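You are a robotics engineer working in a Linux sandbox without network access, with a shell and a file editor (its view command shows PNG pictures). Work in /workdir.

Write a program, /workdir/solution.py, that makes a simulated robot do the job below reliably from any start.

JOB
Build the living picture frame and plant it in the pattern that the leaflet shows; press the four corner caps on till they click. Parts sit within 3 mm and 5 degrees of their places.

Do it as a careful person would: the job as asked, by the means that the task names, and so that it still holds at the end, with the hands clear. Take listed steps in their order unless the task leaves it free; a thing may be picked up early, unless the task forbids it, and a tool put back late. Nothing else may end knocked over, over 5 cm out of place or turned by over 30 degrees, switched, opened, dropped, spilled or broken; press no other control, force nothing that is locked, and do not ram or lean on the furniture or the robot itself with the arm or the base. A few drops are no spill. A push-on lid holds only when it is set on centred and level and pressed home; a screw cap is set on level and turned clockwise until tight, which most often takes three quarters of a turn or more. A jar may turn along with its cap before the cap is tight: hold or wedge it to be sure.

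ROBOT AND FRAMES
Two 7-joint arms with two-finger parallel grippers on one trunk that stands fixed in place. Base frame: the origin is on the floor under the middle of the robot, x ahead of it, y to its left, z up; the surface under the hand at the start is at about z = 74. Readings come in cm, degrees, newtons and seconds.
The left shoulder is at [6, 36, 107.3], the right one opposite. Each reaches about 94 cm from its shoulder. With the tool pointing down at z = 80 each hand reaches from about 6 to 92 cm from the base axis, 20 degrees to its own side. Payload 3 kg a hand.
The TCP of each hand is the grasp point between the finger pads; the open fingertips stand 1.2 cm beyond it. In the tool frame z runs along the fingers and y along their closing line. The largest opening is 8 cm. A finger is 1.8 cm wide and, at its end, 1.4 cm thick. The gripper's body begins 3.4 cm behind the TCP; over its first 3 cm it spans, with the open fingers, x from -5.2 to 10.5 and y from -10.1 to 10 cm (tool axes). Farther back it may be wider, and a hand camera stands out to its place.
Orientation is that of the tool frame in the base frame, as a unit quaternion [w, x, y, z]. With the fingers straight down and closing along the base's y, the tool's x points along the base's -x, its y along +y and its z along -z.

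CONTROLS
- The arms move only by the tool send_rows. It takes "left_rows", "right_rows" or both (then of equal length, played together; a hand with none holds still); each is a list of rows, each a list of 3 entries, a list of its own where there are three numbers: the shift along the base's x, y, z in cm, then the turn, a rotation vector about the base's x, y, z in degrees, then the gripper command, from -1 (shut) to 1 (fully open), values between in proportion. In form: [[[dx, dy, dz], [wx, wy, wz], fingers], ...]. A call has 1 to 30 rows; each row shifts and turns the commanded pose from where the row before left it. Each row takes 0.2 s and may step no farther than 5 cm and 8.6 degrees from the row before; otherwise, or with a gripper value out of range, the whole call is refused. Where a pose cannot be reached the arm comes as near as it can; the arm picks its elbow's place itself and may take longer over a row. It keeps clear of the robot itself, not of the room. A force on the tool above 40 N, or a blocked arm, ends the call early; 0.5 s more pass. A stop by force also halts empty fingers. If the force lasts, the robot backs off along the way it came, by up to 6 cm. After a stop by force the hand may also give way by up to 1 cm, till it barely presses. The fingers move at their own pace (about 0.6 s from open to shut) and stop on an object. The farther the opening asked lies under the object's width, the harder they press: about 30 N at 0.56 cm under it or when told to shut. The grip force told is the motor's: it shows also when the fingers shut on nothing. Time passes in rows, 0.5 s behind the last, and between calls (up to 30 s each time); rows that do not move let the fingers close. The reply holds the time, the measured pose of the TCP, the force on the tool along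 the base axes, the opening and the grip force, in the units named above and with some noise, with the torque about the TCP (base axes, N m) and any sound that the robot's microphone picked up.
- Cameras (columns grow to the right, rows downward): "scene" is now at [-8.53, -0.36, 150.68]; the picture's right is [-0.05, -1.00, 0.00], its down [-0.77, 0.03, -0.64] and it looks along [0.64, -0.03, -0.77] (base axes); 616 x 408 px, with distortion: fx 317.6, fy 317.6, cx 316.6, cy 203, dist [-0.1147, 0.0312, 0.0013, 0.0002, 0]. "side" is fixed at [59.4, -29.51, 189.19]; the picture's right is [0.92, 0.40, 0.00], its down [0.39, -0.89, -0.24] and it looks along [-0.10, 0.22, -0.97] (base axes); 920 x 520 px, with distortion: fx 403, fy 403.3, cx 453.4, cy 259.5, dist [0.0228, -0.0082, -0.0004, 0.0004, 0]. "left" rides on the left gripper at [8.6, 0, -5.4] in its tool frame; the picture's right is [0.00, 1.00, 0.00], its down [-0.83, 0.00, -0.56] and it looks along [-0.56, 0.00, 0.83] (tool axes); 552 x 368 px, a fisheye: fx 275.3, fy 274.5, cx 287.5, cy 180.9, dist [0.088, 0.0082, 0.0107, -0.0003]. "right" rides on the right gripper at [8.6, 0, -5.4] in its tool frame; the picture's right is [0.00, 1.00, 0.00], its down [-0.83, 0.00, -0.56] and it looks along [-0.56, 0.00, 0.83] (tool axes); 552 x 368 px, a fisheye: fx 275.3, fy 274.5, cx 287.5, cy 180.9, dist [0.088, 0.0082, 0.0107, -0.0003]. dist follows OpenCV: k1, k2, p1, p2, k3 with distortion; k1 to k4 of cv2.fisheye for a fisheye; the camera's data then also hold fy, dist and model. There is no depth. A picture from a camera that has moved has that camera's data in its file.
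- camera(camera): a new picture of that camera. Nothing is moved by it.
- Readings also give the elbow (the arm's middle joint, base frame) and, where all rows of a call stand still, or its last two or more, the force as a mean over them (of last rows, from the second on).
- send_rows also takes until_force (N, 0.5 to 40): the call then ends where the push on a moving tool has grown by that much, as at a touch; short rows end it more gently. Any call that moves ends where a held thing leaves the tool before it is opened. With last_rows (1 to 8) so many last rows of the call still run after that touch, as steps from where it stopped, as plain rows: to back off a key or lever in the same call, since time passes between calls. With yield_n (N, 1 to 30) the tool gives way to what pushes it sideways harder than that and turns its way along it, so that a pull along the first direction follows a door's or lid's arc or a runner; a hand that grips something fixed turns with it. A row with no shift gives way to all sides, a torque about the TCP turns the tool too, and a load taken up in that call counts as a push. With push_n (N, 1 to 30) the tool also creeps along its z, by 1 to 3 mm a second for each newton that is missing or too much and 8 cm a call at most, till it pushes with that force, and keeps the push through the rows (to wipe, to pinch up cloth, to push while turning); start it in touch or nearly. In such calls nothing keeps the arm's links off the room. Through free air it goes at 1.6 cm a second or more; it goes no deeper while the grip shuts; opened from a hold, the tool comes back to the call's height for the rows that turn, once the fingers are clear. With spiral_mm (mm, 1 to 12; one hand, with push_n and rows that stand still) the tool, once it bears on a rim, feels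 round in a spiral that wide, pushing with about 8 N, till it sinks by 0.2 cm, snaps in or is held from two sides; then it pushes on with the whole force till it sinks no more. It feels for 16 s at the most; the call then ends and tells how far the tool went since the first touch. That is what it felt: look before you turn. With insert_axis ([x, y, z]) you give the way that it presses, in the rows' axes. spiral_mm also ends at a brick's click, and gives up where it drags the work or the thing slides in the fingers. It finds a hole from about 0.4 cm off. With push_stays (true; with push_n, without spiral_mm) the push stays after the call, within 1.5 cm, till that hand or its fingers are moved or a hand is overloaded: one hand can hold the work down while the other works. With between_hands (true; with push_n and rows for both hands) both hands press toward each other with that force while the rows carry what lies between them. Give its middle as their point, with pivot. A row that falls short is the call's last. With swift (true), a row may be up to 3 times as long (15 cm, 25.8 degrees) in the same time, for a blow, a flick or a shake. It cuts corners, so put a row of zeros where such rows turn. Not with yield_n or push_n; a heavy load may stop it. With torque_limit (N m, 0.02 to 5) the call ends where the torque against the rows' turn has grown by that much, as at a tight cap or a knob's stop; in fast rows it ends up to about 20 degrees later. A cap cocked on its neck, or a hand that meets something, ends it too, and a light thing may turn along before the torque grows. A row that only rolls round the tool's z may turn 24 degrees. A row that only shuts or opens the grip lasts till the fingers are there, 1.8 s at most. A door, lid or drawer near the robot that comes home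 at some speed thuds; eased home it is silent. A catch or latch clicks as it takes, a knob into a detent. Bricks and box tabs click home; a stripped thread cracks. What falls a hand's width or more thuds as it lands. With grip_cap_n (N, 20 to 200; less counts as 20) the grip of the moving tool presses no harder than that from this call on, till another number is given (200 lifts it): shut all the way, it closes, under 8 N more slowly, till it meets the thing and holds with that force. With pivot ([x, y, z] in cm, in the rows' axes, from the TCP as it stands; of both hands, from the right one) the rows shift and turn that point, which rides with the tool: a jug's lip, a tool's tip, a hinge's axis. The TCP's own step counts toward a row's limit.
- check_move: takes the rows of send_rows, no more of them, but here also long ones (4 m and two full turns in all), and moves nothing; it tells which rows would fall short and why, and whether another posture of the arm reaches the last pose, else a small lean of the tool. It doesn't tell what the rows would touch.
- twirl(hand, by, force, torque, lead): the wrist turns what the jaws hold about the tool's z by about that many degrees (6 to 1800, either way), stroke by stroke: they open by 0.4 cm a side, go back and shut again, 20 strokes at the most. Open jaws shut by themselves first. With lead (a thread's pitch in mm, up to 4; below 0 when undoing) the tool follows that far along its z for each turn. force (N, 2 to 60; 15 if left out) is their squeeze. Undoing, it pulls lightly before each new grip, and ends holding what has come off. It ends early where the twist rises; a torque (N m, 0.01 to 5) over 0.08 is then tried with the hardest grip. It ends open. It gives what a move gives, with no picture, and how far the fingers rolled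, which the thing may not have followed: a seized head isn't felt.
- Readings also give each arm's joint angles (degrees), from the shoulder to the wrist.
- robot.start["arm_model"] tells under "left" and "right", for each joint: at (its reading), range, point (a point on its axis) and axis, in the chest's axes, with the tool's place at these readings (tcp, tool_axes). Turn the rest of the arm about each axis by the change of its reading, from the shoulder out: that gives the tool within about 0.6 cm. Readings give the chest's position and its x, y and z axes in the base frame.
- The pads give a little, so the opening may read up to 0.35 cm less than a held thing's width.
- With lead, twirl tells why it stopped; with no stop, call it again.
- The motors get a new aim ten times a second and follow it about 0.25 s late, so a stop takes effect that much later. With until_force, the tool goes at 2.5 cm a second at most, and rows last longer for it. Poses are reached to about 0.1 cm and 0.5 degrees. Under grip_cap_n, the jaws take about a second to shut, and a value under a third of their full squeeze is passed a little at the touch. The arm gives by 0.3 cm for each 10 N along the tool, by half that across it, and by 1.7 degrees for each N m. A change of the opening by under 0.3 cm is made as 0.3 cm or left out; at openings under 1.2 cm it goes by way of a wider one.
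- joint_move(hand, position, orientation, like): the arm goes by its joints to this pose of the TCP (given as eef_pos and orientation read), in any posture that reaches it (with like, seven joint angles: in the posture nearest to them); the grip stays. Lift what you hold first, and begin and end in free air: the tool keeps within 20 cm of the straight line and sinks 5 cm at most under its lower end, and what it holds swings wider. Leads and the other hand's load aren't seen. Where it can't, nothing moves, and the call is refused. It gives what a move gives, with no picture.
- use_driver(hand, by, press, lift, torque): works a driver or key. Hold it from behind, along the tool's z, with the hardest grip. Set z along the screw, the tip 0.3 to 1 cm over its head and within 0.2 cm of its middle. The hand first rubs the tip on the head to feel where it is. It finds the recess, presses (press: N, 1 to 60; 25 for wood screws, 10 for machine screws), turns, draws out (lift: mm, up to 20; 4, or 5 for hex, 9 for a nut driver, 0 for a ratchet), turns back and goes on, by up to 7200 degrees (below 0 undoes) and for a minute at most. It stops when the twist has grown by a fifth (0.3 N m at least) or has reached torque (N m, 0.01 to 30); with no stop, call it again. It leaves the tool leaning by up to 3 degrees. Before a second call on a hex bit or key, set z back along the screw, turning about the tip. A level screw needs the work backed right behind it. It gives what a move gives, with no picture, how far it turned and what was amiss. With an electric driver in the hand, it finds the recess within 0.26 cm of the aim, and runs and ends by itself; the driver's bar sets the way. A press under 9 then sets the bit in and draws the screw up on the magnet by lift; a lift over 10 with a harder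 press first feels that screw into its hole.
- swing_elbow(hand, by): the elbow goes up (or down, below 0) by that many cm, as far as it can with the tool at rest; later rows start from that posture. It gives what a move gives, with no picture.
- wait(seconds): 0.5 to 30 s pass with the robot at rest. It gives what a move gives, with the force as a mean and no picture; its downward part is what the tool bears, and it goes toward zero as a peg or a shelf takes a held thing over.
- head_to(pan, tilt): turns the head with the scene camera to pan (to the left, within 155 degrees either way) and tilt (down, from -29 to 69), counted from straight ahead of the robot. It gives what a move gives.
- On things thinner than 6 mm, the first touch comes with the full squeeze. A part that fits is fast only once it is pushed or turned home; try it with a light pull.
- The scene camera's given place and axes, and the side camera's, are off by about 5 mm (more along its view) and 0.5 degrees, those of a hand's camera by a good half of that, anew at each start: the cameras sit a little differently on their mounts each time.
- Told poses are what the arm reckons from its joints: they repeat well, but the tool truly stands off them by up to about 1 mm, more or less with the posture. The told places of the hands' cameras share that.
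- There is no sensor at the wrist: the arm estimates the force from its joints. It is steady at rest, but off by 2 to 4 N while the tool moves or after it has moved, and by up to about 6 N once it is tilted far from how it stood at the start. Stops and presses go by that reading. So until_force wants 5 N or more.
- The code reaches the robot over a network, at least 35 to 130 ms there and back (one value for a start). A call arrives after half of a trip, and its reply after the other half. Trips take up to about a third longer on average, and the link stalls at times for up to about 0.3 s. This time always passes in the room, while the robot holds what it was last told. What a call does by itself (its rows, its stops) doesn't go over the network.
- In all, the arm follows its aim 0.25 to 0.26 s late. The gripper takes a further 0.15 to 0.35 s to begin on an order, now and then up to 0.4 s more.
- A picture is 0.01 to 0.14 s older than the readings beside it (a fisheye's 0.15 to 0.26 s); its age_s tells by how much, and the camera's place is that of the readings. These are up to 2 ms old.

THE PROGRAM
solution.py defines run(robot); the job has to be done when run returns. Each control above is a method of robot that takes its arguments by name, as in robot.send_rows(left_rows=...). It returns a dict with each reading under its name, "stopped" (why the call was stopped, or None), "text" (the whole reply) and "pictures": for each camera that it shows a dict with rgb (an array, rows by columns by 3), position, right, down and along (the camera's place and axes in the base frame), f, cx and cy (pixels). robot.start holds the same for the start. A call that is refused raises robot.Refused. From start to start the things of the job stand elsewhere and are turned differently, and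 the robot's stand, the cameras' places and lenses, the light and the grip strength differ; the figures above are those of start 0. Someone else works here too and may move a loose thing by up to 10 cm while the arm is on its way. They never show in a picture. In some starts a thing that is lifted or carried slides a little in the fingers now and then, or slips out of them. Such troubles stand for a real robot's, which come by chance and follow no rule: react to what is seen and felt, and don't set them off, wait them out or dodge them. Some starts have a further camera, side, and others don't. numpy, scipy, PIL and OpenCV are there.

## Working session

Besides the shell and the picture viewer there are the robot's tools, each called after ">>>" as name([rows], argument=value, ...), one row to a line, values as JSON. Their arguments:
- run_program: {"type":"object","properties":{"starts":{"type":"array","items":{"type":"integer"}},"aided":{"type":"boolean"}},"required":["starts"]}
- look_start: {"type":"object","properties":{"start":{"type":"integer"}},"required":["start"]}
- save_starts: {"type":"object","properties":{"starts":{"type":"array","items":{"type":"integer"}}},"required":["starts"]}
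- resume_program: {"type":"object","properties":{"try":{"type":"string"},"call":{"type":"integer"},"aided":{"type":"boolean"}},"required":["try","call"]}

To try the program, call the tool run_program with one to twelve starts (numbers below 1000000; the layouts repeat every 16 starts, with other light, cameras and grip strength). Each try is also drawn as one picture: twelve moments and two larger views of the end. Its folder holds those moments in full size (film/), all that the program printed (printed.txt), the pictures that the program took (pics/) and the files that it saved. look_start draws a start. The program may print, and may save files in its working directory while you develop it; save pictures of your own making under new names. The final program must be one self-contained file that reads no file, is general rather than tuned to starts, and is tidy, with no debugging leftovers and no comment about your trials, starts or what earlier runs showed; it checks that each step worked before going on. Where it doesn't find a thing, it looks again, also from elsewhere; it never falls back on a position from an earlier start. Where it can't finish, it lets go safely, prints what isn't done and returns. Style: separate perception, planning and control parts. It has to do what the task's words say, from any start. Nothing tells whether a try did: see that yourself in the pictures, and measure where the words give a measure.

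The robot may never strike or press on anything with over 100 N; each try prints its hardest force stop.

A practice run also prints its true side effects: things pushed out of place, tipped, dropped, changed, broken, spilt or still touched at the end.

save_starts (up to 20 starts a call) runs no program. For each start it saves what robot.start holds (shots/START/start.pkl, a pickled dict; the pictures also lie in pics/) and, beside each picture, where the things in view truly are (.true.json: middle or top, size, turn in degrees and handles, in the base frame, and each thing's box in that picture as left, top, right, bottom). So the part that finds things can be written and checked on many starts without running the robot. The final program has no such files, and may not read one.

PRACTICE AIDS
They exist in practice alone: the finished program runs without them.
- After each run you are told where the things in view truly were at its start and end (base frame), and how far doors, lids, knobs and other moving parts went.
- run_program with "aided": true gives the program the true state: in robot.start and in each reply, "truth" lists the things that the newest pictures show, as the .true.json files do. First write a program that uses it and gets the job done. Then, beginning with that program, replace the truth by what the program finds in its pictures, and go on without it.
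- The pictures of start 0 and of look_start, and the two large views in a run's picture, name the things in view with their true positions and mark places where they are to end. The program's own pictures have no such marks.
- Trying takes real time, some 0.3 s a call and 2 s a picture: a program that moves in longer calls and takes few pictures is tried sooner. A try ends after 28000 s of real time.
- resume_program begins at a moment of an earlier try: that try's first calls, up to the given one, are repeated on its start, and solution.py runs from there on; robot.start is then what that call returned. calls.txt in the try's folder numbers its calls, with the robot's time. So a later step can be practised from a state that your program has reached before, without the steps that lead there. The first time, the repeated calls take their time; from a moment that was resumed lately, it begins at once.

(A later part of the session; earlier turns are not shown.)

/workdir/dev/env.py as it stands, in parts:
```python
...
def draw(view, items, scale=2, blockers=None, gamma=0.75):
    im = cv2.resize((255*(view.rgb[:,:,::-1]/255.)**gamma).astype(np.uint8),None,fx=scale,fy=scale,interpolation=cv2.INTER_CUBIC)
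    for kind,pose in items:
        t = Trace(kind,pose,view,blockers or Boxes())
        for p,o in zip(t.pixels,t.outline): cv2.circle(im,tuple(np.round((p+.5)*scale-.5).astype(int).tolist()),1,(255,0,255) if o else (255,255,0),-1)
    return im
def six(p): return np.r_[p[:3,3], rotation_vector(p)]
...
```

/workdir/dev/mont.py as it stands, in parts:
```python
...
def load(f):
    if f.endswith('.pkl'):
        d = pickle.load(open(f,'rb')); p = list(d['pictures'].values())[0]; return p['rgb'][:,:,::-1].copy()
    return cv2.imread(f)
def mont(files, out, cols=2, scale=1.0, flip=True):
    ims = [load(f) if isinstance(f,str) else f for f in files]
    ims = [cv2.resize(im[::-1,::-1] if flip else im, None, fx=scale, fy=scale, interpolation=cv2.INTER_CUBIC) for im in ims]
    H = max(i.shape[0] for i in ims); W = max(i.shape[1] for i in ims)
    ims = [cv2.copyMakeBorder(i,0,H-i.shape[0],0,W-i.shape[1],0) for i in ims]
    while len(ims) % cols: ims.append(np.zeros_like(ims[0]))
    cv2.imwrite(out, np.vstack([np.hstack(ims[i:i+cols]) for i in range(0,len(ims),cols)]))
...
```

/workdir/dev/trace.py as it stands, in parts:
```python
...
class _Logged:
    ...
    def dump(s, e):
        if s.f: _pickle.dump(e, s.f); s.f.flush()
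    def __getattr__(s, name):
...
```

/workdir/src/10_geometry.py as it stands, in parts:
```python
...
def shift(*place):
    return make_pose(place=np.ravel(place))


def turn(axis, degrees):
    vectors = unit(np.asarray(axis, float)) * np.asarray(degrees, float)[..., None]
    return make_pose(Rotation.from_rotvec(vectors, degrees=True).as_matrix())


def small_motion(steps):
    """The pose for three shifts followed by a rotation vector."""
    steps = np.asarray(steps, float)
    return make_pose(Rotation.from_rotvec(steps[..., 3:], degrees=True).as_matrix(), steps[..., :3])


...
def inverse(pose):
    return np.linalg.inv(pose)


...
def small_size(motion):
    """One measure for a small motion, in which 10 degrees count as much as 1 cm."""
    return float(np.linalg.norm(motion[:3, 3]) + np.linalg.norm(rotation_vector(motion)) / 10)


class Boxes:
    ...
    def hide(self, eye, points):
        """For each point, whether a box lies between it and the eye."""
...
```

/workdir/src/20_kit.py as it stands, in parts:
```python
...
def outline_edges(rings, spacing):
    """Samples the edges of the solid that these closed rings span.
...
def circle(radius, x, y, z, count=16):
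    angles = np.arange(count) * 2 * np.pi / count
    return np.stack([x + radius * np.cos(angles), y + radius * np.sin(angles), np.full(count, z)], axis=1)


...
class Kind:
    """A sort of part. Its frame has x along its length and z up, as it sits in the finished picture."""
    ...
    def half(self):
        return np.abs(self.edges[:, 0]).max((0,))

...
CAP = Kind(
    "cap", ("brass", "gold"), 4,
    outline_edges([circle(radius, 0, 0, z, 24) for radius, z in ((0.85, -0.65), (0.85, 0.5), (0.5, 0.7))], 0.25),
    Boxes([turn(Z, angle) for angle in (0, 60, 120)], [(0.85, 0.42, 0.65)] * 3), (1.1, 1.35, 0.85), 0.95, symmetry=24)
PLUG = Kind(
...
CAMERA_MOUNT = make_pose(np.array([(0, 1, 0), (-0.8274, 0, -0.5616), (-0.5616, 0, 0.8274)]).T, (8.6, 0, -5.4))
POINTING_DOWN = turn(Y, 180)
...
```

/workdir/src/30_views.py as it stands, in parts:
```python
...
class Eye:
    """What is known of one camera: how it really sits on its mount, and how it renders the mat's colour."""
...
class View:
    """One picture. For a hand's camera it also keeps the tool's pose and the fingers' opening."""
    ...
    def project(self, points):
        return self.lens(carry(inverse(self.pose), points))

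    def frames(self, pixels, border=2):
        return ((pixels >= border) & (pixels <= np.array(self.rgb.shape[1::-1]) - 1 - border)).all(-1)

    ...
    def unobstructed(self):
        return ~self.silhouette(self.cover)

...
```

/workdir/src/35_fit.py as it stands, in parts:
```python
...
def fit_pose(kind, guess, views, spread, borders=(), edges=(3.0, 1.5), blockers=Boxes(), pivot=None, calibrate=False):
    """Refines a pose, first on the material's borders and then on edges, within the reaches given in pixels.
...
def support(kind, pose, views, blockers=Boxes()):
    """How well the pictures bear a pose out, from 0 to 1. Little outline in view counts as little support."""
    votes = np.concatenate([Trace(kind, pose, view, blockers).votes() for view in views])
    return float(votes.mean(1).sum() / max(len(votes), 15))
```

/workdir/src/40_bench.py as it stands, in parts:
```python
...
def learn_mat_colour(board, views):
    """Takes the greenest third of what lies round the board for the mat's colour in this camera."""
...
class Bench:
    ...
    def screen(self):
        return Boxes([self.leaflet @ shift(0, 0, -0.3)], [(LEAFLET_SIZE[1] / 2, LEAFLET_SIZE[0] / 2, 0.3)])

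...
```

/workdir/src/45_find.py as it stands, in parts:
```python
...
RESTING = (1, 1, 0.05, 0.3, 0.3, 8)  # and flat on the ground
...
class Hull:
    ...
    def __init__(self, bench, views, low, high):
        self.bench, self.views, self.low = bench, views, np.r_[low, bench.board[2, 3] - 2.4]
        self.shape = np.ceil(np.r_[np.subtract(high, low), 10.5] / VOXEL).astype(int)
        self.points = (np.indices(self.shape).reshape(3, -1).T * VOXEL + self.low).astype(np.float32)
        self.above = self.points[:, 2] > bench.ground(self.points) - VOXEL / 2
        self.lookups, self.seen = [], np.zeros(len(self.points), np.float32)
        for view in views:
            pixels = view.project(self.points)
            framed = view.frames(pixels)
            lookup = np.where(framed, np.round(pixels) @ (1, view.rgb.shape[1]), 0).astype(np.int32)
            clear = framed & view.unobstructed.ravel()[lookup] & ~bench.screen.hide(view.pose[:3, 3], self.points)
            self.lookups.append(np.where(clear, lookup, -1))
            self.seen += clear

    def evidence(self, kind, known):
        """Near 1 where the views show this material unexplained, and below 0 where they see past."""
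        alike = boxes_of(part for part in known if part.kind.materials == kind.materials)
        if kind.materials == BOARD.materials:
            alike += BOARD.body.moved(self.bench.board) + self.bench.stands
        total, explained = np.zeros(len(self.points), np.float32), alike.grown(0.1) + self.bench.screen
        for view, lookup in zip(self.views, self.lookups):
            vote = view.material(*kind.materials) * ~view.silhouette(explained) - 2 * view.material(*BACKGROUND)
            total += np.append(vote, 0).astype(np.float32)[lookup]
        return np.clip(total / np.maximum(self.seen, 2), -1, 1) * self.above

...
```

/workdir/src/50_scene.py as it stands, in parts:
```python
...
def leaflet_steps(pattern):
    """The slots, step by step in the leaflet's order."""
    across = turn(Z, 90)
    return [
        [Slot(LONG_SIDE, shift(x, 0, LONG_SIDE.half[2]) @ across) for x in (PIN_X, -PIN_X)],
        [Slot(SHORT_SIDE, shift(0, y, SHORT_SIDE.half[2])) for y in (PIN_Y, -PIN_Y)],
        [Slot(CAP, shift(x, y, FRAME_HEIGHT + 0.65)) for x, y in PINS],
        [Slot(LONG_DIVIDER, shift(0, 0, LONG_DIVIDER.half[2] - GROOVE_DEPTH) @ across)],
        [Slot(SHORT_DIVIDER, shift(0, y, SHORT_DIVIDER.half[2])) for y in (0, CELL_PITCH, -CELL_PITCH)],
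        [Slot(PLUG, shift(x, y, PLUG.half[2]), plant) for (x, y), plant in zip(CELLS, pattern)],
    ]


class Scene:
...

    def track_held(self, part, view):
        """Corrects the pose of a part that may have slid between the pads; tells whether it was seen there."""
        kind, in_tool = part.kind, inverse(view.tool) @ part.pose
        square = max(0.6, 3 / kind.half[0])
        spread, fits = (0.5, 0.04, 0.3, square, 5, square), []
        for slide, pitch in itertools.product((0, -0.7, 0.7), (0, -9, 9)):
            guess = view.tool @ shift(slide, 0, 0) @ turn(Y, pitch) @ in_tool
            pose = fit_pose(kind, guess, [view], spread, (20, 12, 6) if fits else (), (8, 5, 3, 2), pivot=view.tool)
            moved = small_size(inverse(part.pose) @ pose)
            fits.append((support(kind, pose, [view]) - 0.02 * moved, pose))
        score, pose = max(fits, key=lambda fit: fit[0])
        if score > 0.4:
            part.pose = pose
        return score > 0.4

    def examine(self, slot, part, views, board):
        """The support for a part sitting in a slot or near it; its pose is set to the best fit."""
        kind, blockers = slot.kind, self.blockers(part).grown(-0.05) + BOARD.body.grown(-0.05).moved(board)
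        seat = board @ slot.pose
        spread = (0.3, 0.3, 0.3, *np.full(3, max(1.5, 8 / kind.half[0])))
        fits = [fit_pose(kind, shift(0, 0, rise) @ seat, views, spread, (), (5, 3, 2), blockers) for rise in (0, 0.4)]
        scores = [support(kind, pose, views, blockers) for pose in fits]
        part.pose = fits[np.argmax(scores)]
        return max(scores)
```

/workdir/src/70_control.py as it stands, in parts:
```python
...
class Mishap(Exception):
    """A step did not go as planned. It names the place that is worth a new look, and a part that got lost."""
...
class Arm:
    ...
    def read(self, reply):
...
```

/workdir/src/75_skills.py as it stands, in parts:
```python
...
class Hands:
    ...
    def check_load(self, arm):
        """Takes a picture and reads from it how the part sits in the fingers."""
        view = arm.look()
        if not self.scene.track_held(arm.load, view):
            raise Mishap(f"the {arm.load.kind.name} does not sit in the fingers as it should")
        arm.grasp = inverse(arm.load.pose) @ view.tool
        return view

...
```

View /workdir/runs/009_start0/film.png

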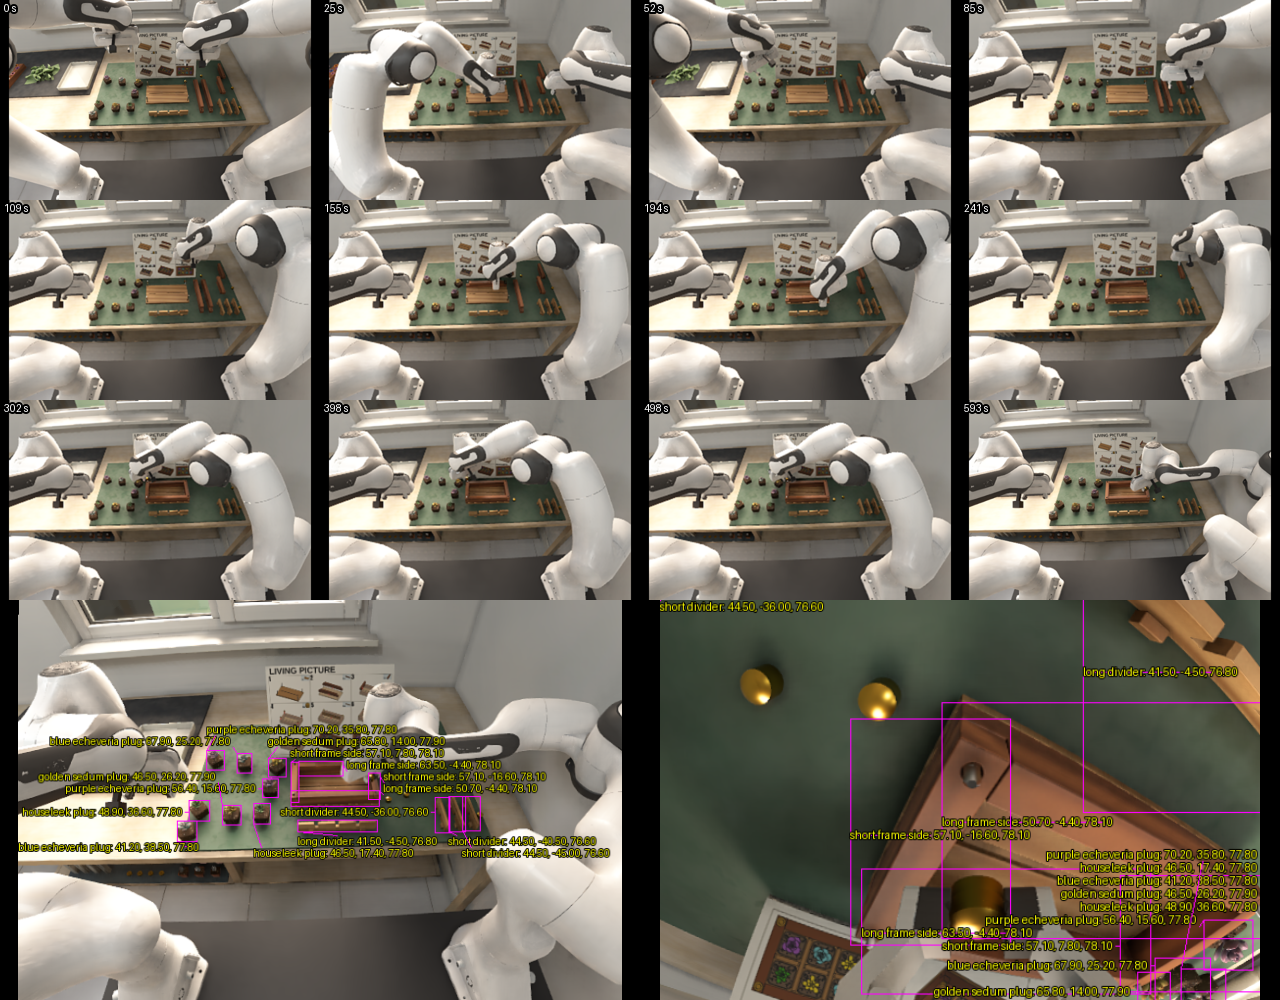

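```bash
cd /workdir; sed -n 71,135p runs/009_start0/printed.txt | cut -c1-260; head -20 runs/009_start0/calls.txt; ls runs/009_start0/pics | grep png | sed -n 40,48p; cat runs/009_start0/pics/006_left.json | head -c 900
```

```text
[234 p44 331s]   board [-0.02  0.    0.01]
[237 p44 334s]   lined [0.03 0.02] [-0.03  0.27  0.34]
[238 p44 336s]   rise 1.10 [0.05 0.04] F [-0.2 -0.7  2.9]
Mishap: the cap at x 6.4, y 12.2 of the board does not go in.
[258 p48 365s] search 1.3s dropped [] new ['cap [51.4, -21.1, 75.6] t0'] missing [] MB 456
[258 p48 365s] PLAN 2.5s cap [60.5, -48.8, 75.6] t0 -> cap at x 6.4, y 12.2 of the board r c1.1 o3.9 k0 g[-0.0, 0.0, 0.8] yaw -15>30 tilt 0>0
[261 p49 374s]   track True [ 0.04  0.04  0.01  0.    0.   -0.02] sup 0.82
[266 p49 381s]   hold 1.70
[272 p50 391s]   held True [ 0.4   0.01 -0.33 -0.23 -2.33  0.25] sup 0.86
[272 p50 391s]   board [-0.   -0.    0.01]
[275 p50 394s]   lined [ 0.01 -0.09] [0.23 0.06 0.15]
[276 p50 396s]   rise 1.22 [ 0.04 -0.05] F [-0.8 -0.6  1.6]
[280 p51 399s]   held True [-0.08 -0.    0.05 -0.62 -6.03 -0.36] sup 0.89
[280 p51 399s]   board [-0.01 -0.    0.01]
[283 p51 402s]   lined [-0.03 -0.  ] [ 0.28  0.05 -0.09]
[284 p51 404s]   rise 0.52 [-0.12  0.  ] F [-0.5 -1.3  1.3]
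[288 p52 407s]   held True [ 0.09  0.   -0.05 -0.12  2.43  0.06] sup 0.92
[288 p52 407s]   board [-0.   -0.    0.01]
[291 p52 410s]   lined [0.01 0.05] [0.24 0.04 0.4 ]
[292 p52 411s]   rise 1.17 [ 0.06 -0.  ] F [-0.9 -0.8  0.6]
[296 p53 415s]   held True [-0.01 -0.   -0.03  0.69 10.25 -0.03] sup 0.91
[296 p53 415s]   board [ 0.01 -0.    0.  ]
[299 p53 418s]   lined [-0.02 -0.07] [ 0.35  0.38 -0.07]
[300 p53 419s]   rise 1.12 [ 0.05 -0.08] F [-0.8  0.   0.8]
[304 p54 422s]   held True [-0.1   0.01  0.07 -0.34  9.56  0.51] sup 0.80
[304 p54 422s]   board [ 0. -0.  0.]
[307 p54 425s]   lined [-0.01 -0.1 ] [ 0.16  0.27 -0.14]
[308 p54 427s]   rise 1.09 [ 0.06 -0.04] F [ 0.  -0.2  1.2]
[312 p55 430s]   held True [ 0.08 -0.   -0.05  0.02  6.27  0.02] sup 0.79
[312 p55 430s]   board [-0.  0.  0.]
[315 p55 433s]   lined [ 0.03 -0.02] [ 0.25 -0.35 -0.02]
[316 p55 434s]   rise 1.10 [ 0.02 -0.  ] F [ 0.2 -0.7  1.4]
Mishap: the cap at x 6.4, y 12.2 of the board does not go in.
[335 p59 464s] search 1.7s dropped [] new ['cap [53.2, -27.1, 75.6] t0'] missing [] MB 456
[335 p59 464s] PLAN 3.6s cap [67.6, -17.6, 75.6] t0 -> cap at x 6.4, y 12.2 of the board r c1.1 o3.9 k0 g[-0.0, 0.0, 0.8] yaw -9>30 tilt 0>0
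[338 p60 474s]   track True [ 0.07 -0.07 -0.    0.   -0.    0.14] sup 0.76
[343 p60 482s]   hold 1.72
[348 p61 488s]   held True [ 0.47  0.   -0.32 -1.53 -2.84  0.13] sup 0.87
[348 p61 488s]   board [ 0. -0.  0.]
[351 p61 491s]   lined [ 0.06 -0.01] [-0.19 -0.21 -0.1 ]
[352 p61 493s]   rise 1.23 [0.1  0.03] F [-0.6 -1.   0.4]
[356 p62 496s]   held True [ 0.12  0.   -0.11 -0.1   2.61  0.59] sup 0.85
[356 p62 496s]   board [ 0. -0.  0.]
[359 p62 499s]   lined [ 0.01 -0.03] [-0.15  0.26 -0.14]
[360 p62 500s]   rise 1.24 [ 0.04 -0.07] F [-0.8 -1.3  0.1]
[364 p63 504s]   held True [-0.13  0.01  0.14  0.07 12.3  -0.26] sup 0.79
[364 p63 504s]   board [ 0.01 -0.   -0.  ]
[367 p63 507s]   lined [-0.05  0.  ] [ 0.    0.15 -0.41]
[368 p63 508s]   rise 1.15 [-0.02  0.02] F [-0.3  0.4  0.6]
[373 p64 513s]   held True [ 0.04  0.   -0.01  0.44  4.7   0.01] sup 0.74
[373 p64 513s]   board [ 0.01 -0.   -0.  ]
[376 p64 516s]   lined [-0.05  0.  ] [-0.08  0.15  0.  ]
[377 p64 517s]   rise 1.16 [-0.    0.01] F [-1.  -0.3  1.6]
[381 p65 520s]   held True [ 0.03 -0.01 -0.01  0.32  2.55  0.14] sup 0.75
[381 p65 520s]   board [ 0. -0. -0.]
[384 p65 523s]   lined [ 0.01 -0.07] [-0.06  0.23 -0.15]
[385 p65 524s]   rise 1.15 [ 0.01 -0.12] F [ 0.  -0.8  1.8]
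[389 p66 528s]   held True [ 0.02 -0.    0.   -0.22  1.82  0.35] sup 0.75
[389 p66 528s]   board [-0.  0.  0.]
[392 p66 530s]   lined [-0.09  0.04] [-0.36 -0.1  -0.37]
[393 p66 532s]   rise 1.15 [-0.04  0.02] F [1.4 0.2 0.1]
Mishap: the cap at x 6.4, y 12.2 of the board does not go in.
[412 p70 561s] search 1.4s dropped [] new ['cap [47.5, -25.3, 75.6] t0'] missing [] MB 456
[412 p70 561s] PLAN 3.9s cap [47.5, -25.3, 75.6] t0 -> cap at x 6.4, y 12.2 of the board r c1.1 o3.9 k0 g[-0.0, -0.0, 0.8] yaw 19>30 tilt 0>0
[415 p71 571s]   track True [-0.03 -0.01  0.01 -0.    0.   -0.1 ] sup 0.78
1 2.6 s send_rows
2 5.4 s send_rows
3 6.5 s wait
4 7.7 s wait
5 7.8 s camera
6 10.1 s send_rows
7 11.3 s wait
8 11.4 s camera
9 13.7 s send_rows
10 14.9 s wait
11 16.1 s wait
12 16.1 s camera
13 19.2 s send_rows
14 20.4 s wait
15 20.4 s camera
16 23.8 s send_rows
17 25.2 s send_rows
18 28.2 s send_rows
19 29.8 s send_rows
20 32.7 s send_rows
205_right.png
211_right.png
214_right.png
226_right.png
234_right.png
243_right.png
251_right.png
260_right.png
268_right.png
{"position": [53.94, -4.93, 100.77], "right": [0.0046, 1.0, 0.0022], "down": [0.9868, -0.005, 0.1622], "along": [0.1622, 0.0014, -0.9868], "f": 275.3, "cx": 287.5, "cy": 180.9, "fy": 274.5, "dist": [0.088, 0.0082, 0.0107, -0.0003], "model": "fisheye", "age_s": 0.177}
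```

```bash
cd /workdir; cat dev/mont.py; python3 - <<'E'
import sys; sys.path.insert(0,'dev')
from env import *
cal=pickle.load(open('dev/cal.pkl','rb'))
print(np.array([six(v[1]) for v in cal.values()]))
fs=sorted(glob.glob('runs/009_start0/pics/*.png'))[4:]
print(fs[37],fs[38],fs[48],fs[49])
ims=[]
for i in (37,38,48,49):
    im=cv2.imread(fs[i]); im=(255*(im/255.)**.7).astype(np.uint8)
    c=im[100:260,207:367] if i in (37,48) else im[20:180,207:367] if 0 else im[100:260,207:367]
    ims.append(im)
cv2.imwrite('pics/a.png',np.vstack([np.hstack(ims[:2]),np.hstack(ims[2:])]))
E
```

```text
import sys, pickle, cv2, numpy as np
def load(f):
    if f.endswith('.pkl'):
        d = pickle.load(open(f,'rb')); p = list(d['pictures'].values())[0]; return p['rgb'][:,:,::-1].copy()
    return cv2.imread(f)
def mont(files, out, cols=2, scale=1.0, flip=True):
    ims = [load(f) if isinstance(f,str) else f for f in files]
    ims = [cv2.resize(im[::-1,::-1] if flip else im, None, fx=scale, fy=scale, interpolation=cv2.INTER_CUBIC) for im in ims]
    H = max(i.shape[0] for i in ims); W = max(i.shape[1] for i in ims)
    ims = [cv2.copyMakeBorder(i,0,H-i.shape[0],0,W-i.shape[1],0) for i in ims]
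    while len(ims) % cols: ims.append(np.zeros_like(ims[0]))
    cv2.imwrite(out, np.vstack([np.hstack(ims[i:i+cols]) for i in range(0,len(ims),cols)]))
if __name__ == '__main__':
    mont(sys.argv[5:], sys.argv[1], int(sys.argv[2]), float(sys.argv[3]), sys.argv[4]=='f')
[[-0.21  0.04  0.54 -0.21 -0.12  0.12]
 [ 0.15 -0.03 -0.78 -0.16  0.05 -0.07]
 [-0.04 -0.16 -0.82  0.13  0.23 -0.03]
 [ 0.06  0.05  0.04 -0.18  0.02 -0.08]
 [-0.05 -0.18 -0.66 -0.33 -0.03  0.02]
 [-0.04  0.04 -0.37 -0.37  0.08  0.09]
 [ 0.03 -0.05 -0.51 -0.04  0.07 -0.03]
 [ 0.2  -0.13 -0.72 -0.04  0.05 -0.1 ]
 [-0.02  0.09 -0.48 -0.29 -0.09 -0.1 ]
 [ 0.14  0.18 -0.22 -0.14 -0.07 -0.15]
 [ 0.12  0.09 -0.3  -0.18  0.09 -0.01]
 [ 0.34  0.06  0.17  0.02  0.13 -0.01]
 [-0.06  0.04  0.64  0.01  0.17  0.19]
 [ 0.18  0.06 -0.53 -0.01  0.14 -0.06]
 [ 0.22 -0.09 -0.63  0.03  0.07 -0.02]
 [ 0.13 -0.15 -0.04  0.06 -0.07 -0.08]
 [ 0.27 -0.08 -0.09 -0.28 -0.04 -0.19]
 [-0.09  0.07 -0.05 -0.06  0.08 -0.1 ]]
runs/009_start0/pics/214_right.png runs/009_start0/pics/226_right.png runs/009_start0/pics/297_right.png runs/009_start0/pics/309_right.png
```

View /workdir/pics/a.png

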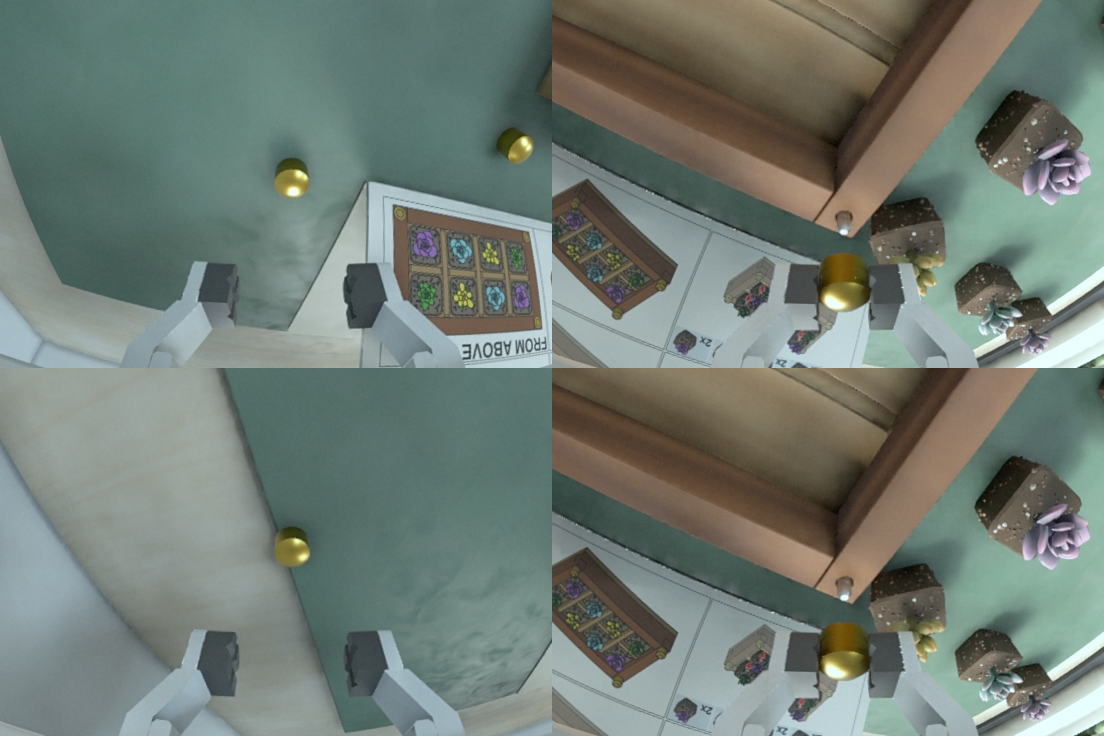

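```bash
cd /workdir; cat >> dev/env.py <<'E'
def png_view(f, eye, opening):
    d=json.load(open(f[:-3]+'json')); d['rgb']=cv2.imread(f)[:,:,::-1]; v=View(d,eye)
    return View(d,eye,(v.told@inverse(CAMERA_MOUNT))[:3,3],opening)
def crop(view, items, point, half=45, scale=5, blockers=None):
    im=draw(view,items,scale,blockers); c=(view.project(np.asarray(point))*scale).astype(int); h=half*scale
    im=cv2.copyMakeBorder(im,h,h,h,h,0); c=np.clip(c,0,np.array(im.shape[1::-1])-2*h); return im[c[1]:c[1]+2*h,c[0]:c[0]+2*h]
E
cat > dev/c1.py <<'E'
from env import *
eye=Eye(); eye.correction=small_motion([-0.09,0.03,0.66,-0.32,-0.2,-0.09])
fs=sorted(glob.glob('runs/009_start0/pics/*.png'))[4:]
B=shift(57.02,-4.47,76.11)@turn(Z,-.21)
learn_mat_colour(B,[png_view(f,eye,8) for f in fs[10:14]])
def mk(r,h,dome,rt):
    return Kind("cap",("brass","gold"),4,outline_edges([circle(a,0,0,z,24) for a,z in ((r,-.65),(r,h-.65),((r+rt)/2+.03,h+dome*.55-.65),(rt,h+dome-.65))],.25),CAP.body,(),0,symmetry=24)
data=[]
for a,b,p in ((37,38,(73,-29.7)),(48,49,(60.5,-48.8)),(59,60,(67.6,-17.6))):
    data.append((png_view(fs[a],eye,3.9),png_view(fs[b],eye,1.72),p))
ims=[]
for prm in ((.85,1.15,.2,.5),(.9,1.15,.2,.5),(.9,1.2,.2,.5),(.9,1.2,.3,.5),(.9,1.3,.2,.5),(.9,1.1,.3,.5),(.92,1.2,.3,.5),(.9,1.2,.35,.4)):
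    K=mk(*prm); out=[]
    for va,vb,p in data:
        pa=fit_pose(K,shift(*p,75.56),[va],RESTING,(8,5),(3,2))
        g=vb.tool@shift(0,0,.8)@POINTING_DOWN
        pb=fit_pose(K,g,[vb],(1,1,1,.1,.1,.1),(8,5),(3,2,2))
        out+=[support(K,pa,[va]),support(K,pb,[vb]),*(inverse(vb.tool)@pb)[[0,2],3]]
        if prm==(.9,1.2,.3,.5): ims+=[crop(va,[(K,pa)],pa[:3,3],35),crop(vb,[(K,pb)],pb[:3,3],35)]
    print(prm,np.array(out))
mont(ims[::2]+ims[1::2],'pics/a.png',3,1,True)
E
python3 dev/c1.py
```

```text
(0.85, 1.15, 0.2, 0.5) [0.79 0.82 0.33 0.51 0.79 0.84 0.3  0.49 0.48 0.84 0.44 0.48]
(0.9, 1.15, 0.2, 0.5) [0.9  0.81 0.05 0.69 0.94 0.83 0.02 0.66 0.51 0.83 0.14 0.68]
(0.9, 1.2, 0.2, 0.5) [ 0.9   0.82 -0.06  0.79  0.96  0.83 -0.1   0.78  0.5   0.83  0.04  0.79]
(0.9, 1.2, 0.3, 0.5) [ 0.9   0.83 -0.1   0.83  0.96  0.83 -0.12  0.8   0.5   0.85  0.04  0.79]
(0.9, 1.3, 0.2, 0.5) [ 0.86  0.81 -0.28  1.    0.91  0.83 -0.33  0.99  0.49  0.83 -0.19  1.  ]
(0.9, 1.1, 0.3, 0.5) [0.9  0.78 0.12 0.63 0.94 0.82 0.09 0.61 0.52 0.82 0.24 0.6 ]
(0.92, 1.2, 0.3, 0.5) [ 0.88  0.8  -0.21  0.9   0.91  0.82 -0.24  0.88  0.48  0.85 -0.06  0.84]
(0.9, 1.2, 0.35, 0.4) [ 0.9   0.83 -0.09  0.82  0.96  0.84 -0.12  0.79  0.5   0.86  0.05  0.78]
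```

View /workdir/pics/a.png

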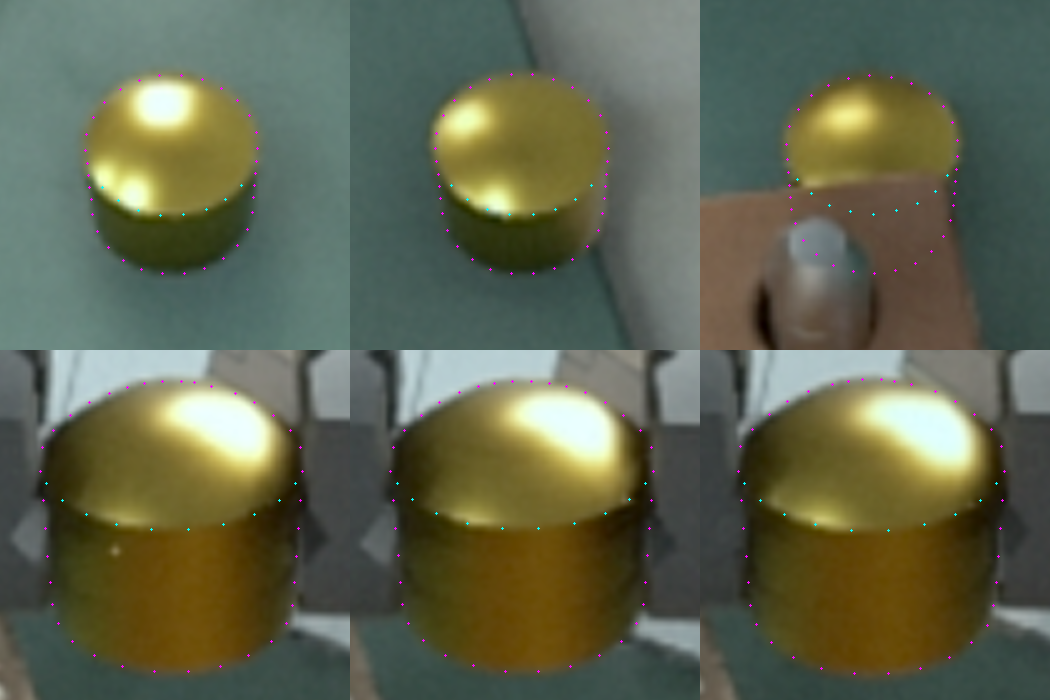

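```bash
cd /workdir; cat > dev/ed.py <<'E'
def ed(f, *pairs):
    p='/workdir/'+f; s=open(p).read()
    for a,b in zip(pairs[::2],pairs[1::2]):
        assert s.count(a)==1,(f,s.count(a),a[:80]); s=s.replace(a,b)
    open(p,'w').write(s)
def between(f,a,b,new):
    p='/workdir/'+f; s=open(p).read(); assert s.count(a)==1,(f,s.count(a),a); i=s.index(a); j=s.index(b,i+1) if b else len(s)
    open(p,'w').write(s[:i]+new+s[j:])
E
python3 - <<'E'
import sys; sys.path.insert(0,'dev')
from ed import *
ed('src/20_kit.py','((0.85, -0.65), (0.85, 0.5), (0.5, 0.7))','((0.9, -0.7), (0.9, 0.5), (0.5, 0.7))','[(0.85, 0.42, 0.65)] * 3','[(0.85, 0.45, 0.7)] * 3')
ed('src/50_scene.py','FRAME_HEIGHT + 0.65','FRAME_HEIGHT + CAP.half[2]')
between('src/50_scene.py','    def track_held(','    def examine(','''    def track_held(self, part, view):
        """Corrects the pose of a held part where the picture shows that it has slid between the pads."""
        kind, in_tool = part.kind, inverse(view.tool) @ part.pose
        square = max(0.4, 1 / kind.half[0])
        firm = (0.03, 0.02, 0.015, square, square, square) if kind is CAP else (0.1, 0.03, 0.05, square, 1, square)
        pose = fit_pose(kind, part.pose, [view], firm, (), (4, 3, 2), pivot=view.tool)
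        fits = [(support(kind, pose, [view]) + 0.06, pose)]
        for slide, sink, pitch in itertools.product((0, -0.7, 0.7), (0, 0.6), (0, -10, 10)):
            guess = view.tool @ shift(slide, 0, sink) @ turn(Y, pitch) @ in_tool
            pose = fit_pose(kind, guess, [view], (0.4, 0.03, 0.3, square, 5, square), (16, 7), (6, 3, 2), pivot=view.tool)
            fits.append((support(kind, pose, [view]) - 0.02 * small_size(inverse(part.pose) @ pose), pose))
        score, pose = max(fits, key=lambda fit: fit[0])
        if score > 0.35:
            part.pose = pose

''')
ed('src/75_skills.py','''        if not self.scene.track_held(arm.load, view):
            raise Mishap(f"the {arm.load.kind.name} does not sit in the fingers as it should")
''','''        self.scene.track_held(arm.load, view)
''')
between('src/45_find.py','        self.lookups, self.seen = [], ','    def evidence(','''        blocks = np.array_split(self.points, 16)
        self.lookups = [np.concatenate([self.pixels_of(view, block) for block in blocks]) for view in views]
        self.seen = sum((lookup >= 0).astype(np.float32) for lookup in self.lookups)

    def pixels_of(self, view, points):
        """The index of the pixel that shows each point, or -1."""
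        pixels = view.project(points)
        framed = view.frames(pixels)
        lookup = np.where(framed, np.round(pixels) @ (1, view.rgb.shape[1]), 0).astype(np.int32)
        clear = framed & view.unobstructed.ravel()[lookup] & ~self.bench.screen.hide(view.pose[:3, 3], points)
        return np.where(clear, lookup, -1)

''')
ed('dev/trace.py',"        if s.f: _pickle.dump(e, s.f); s.f.flush()","""        r = {k: v for k, v in e[2].items() if k != 'text'}; r['text'] = '\\n'.join(l for l in e[2].get('text', '').splitlines() if 'heard' in l or e[0] == 'check_move')
        if 'pictures' in r: r['pictures'] = {c: {k: v for k, v in p.items() if k != 'rgb'} for c, p in r['pictures'].items()}
        if s.f: _pickle.dump((e[0], e[1], r), s.f); s.f.flush()""")
E
cat >> dev/env.py <<'E'
def read_log(run):
    run=run if '/' in run else glob.glob(f'/workdir/runs/{run}*')[-1]
    out=[]; f=open(run+'/log.pkl','rb')
    while True:
        try: out.append(pickle.load(f))
        except EOFError: break
    fs=sorted(glob.glob(run+'/pics/*.png'),key=lambda f:int(os.path.basename(f).split('_')[0])); fs=[f for f in fs if not os.path.basename(f).startswith('000_')]
    for n,(name,kw,r) in enumerate(out):
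        for c,p in (r.get('pictures') or {}).items():
            p['file']=run+f'/pics/000_{c}.png' if n==0 else fs.pop(0) if fs else None
    return out
E
python3 dev/build.py dev/trace.py
```

```text
2008 lines
```

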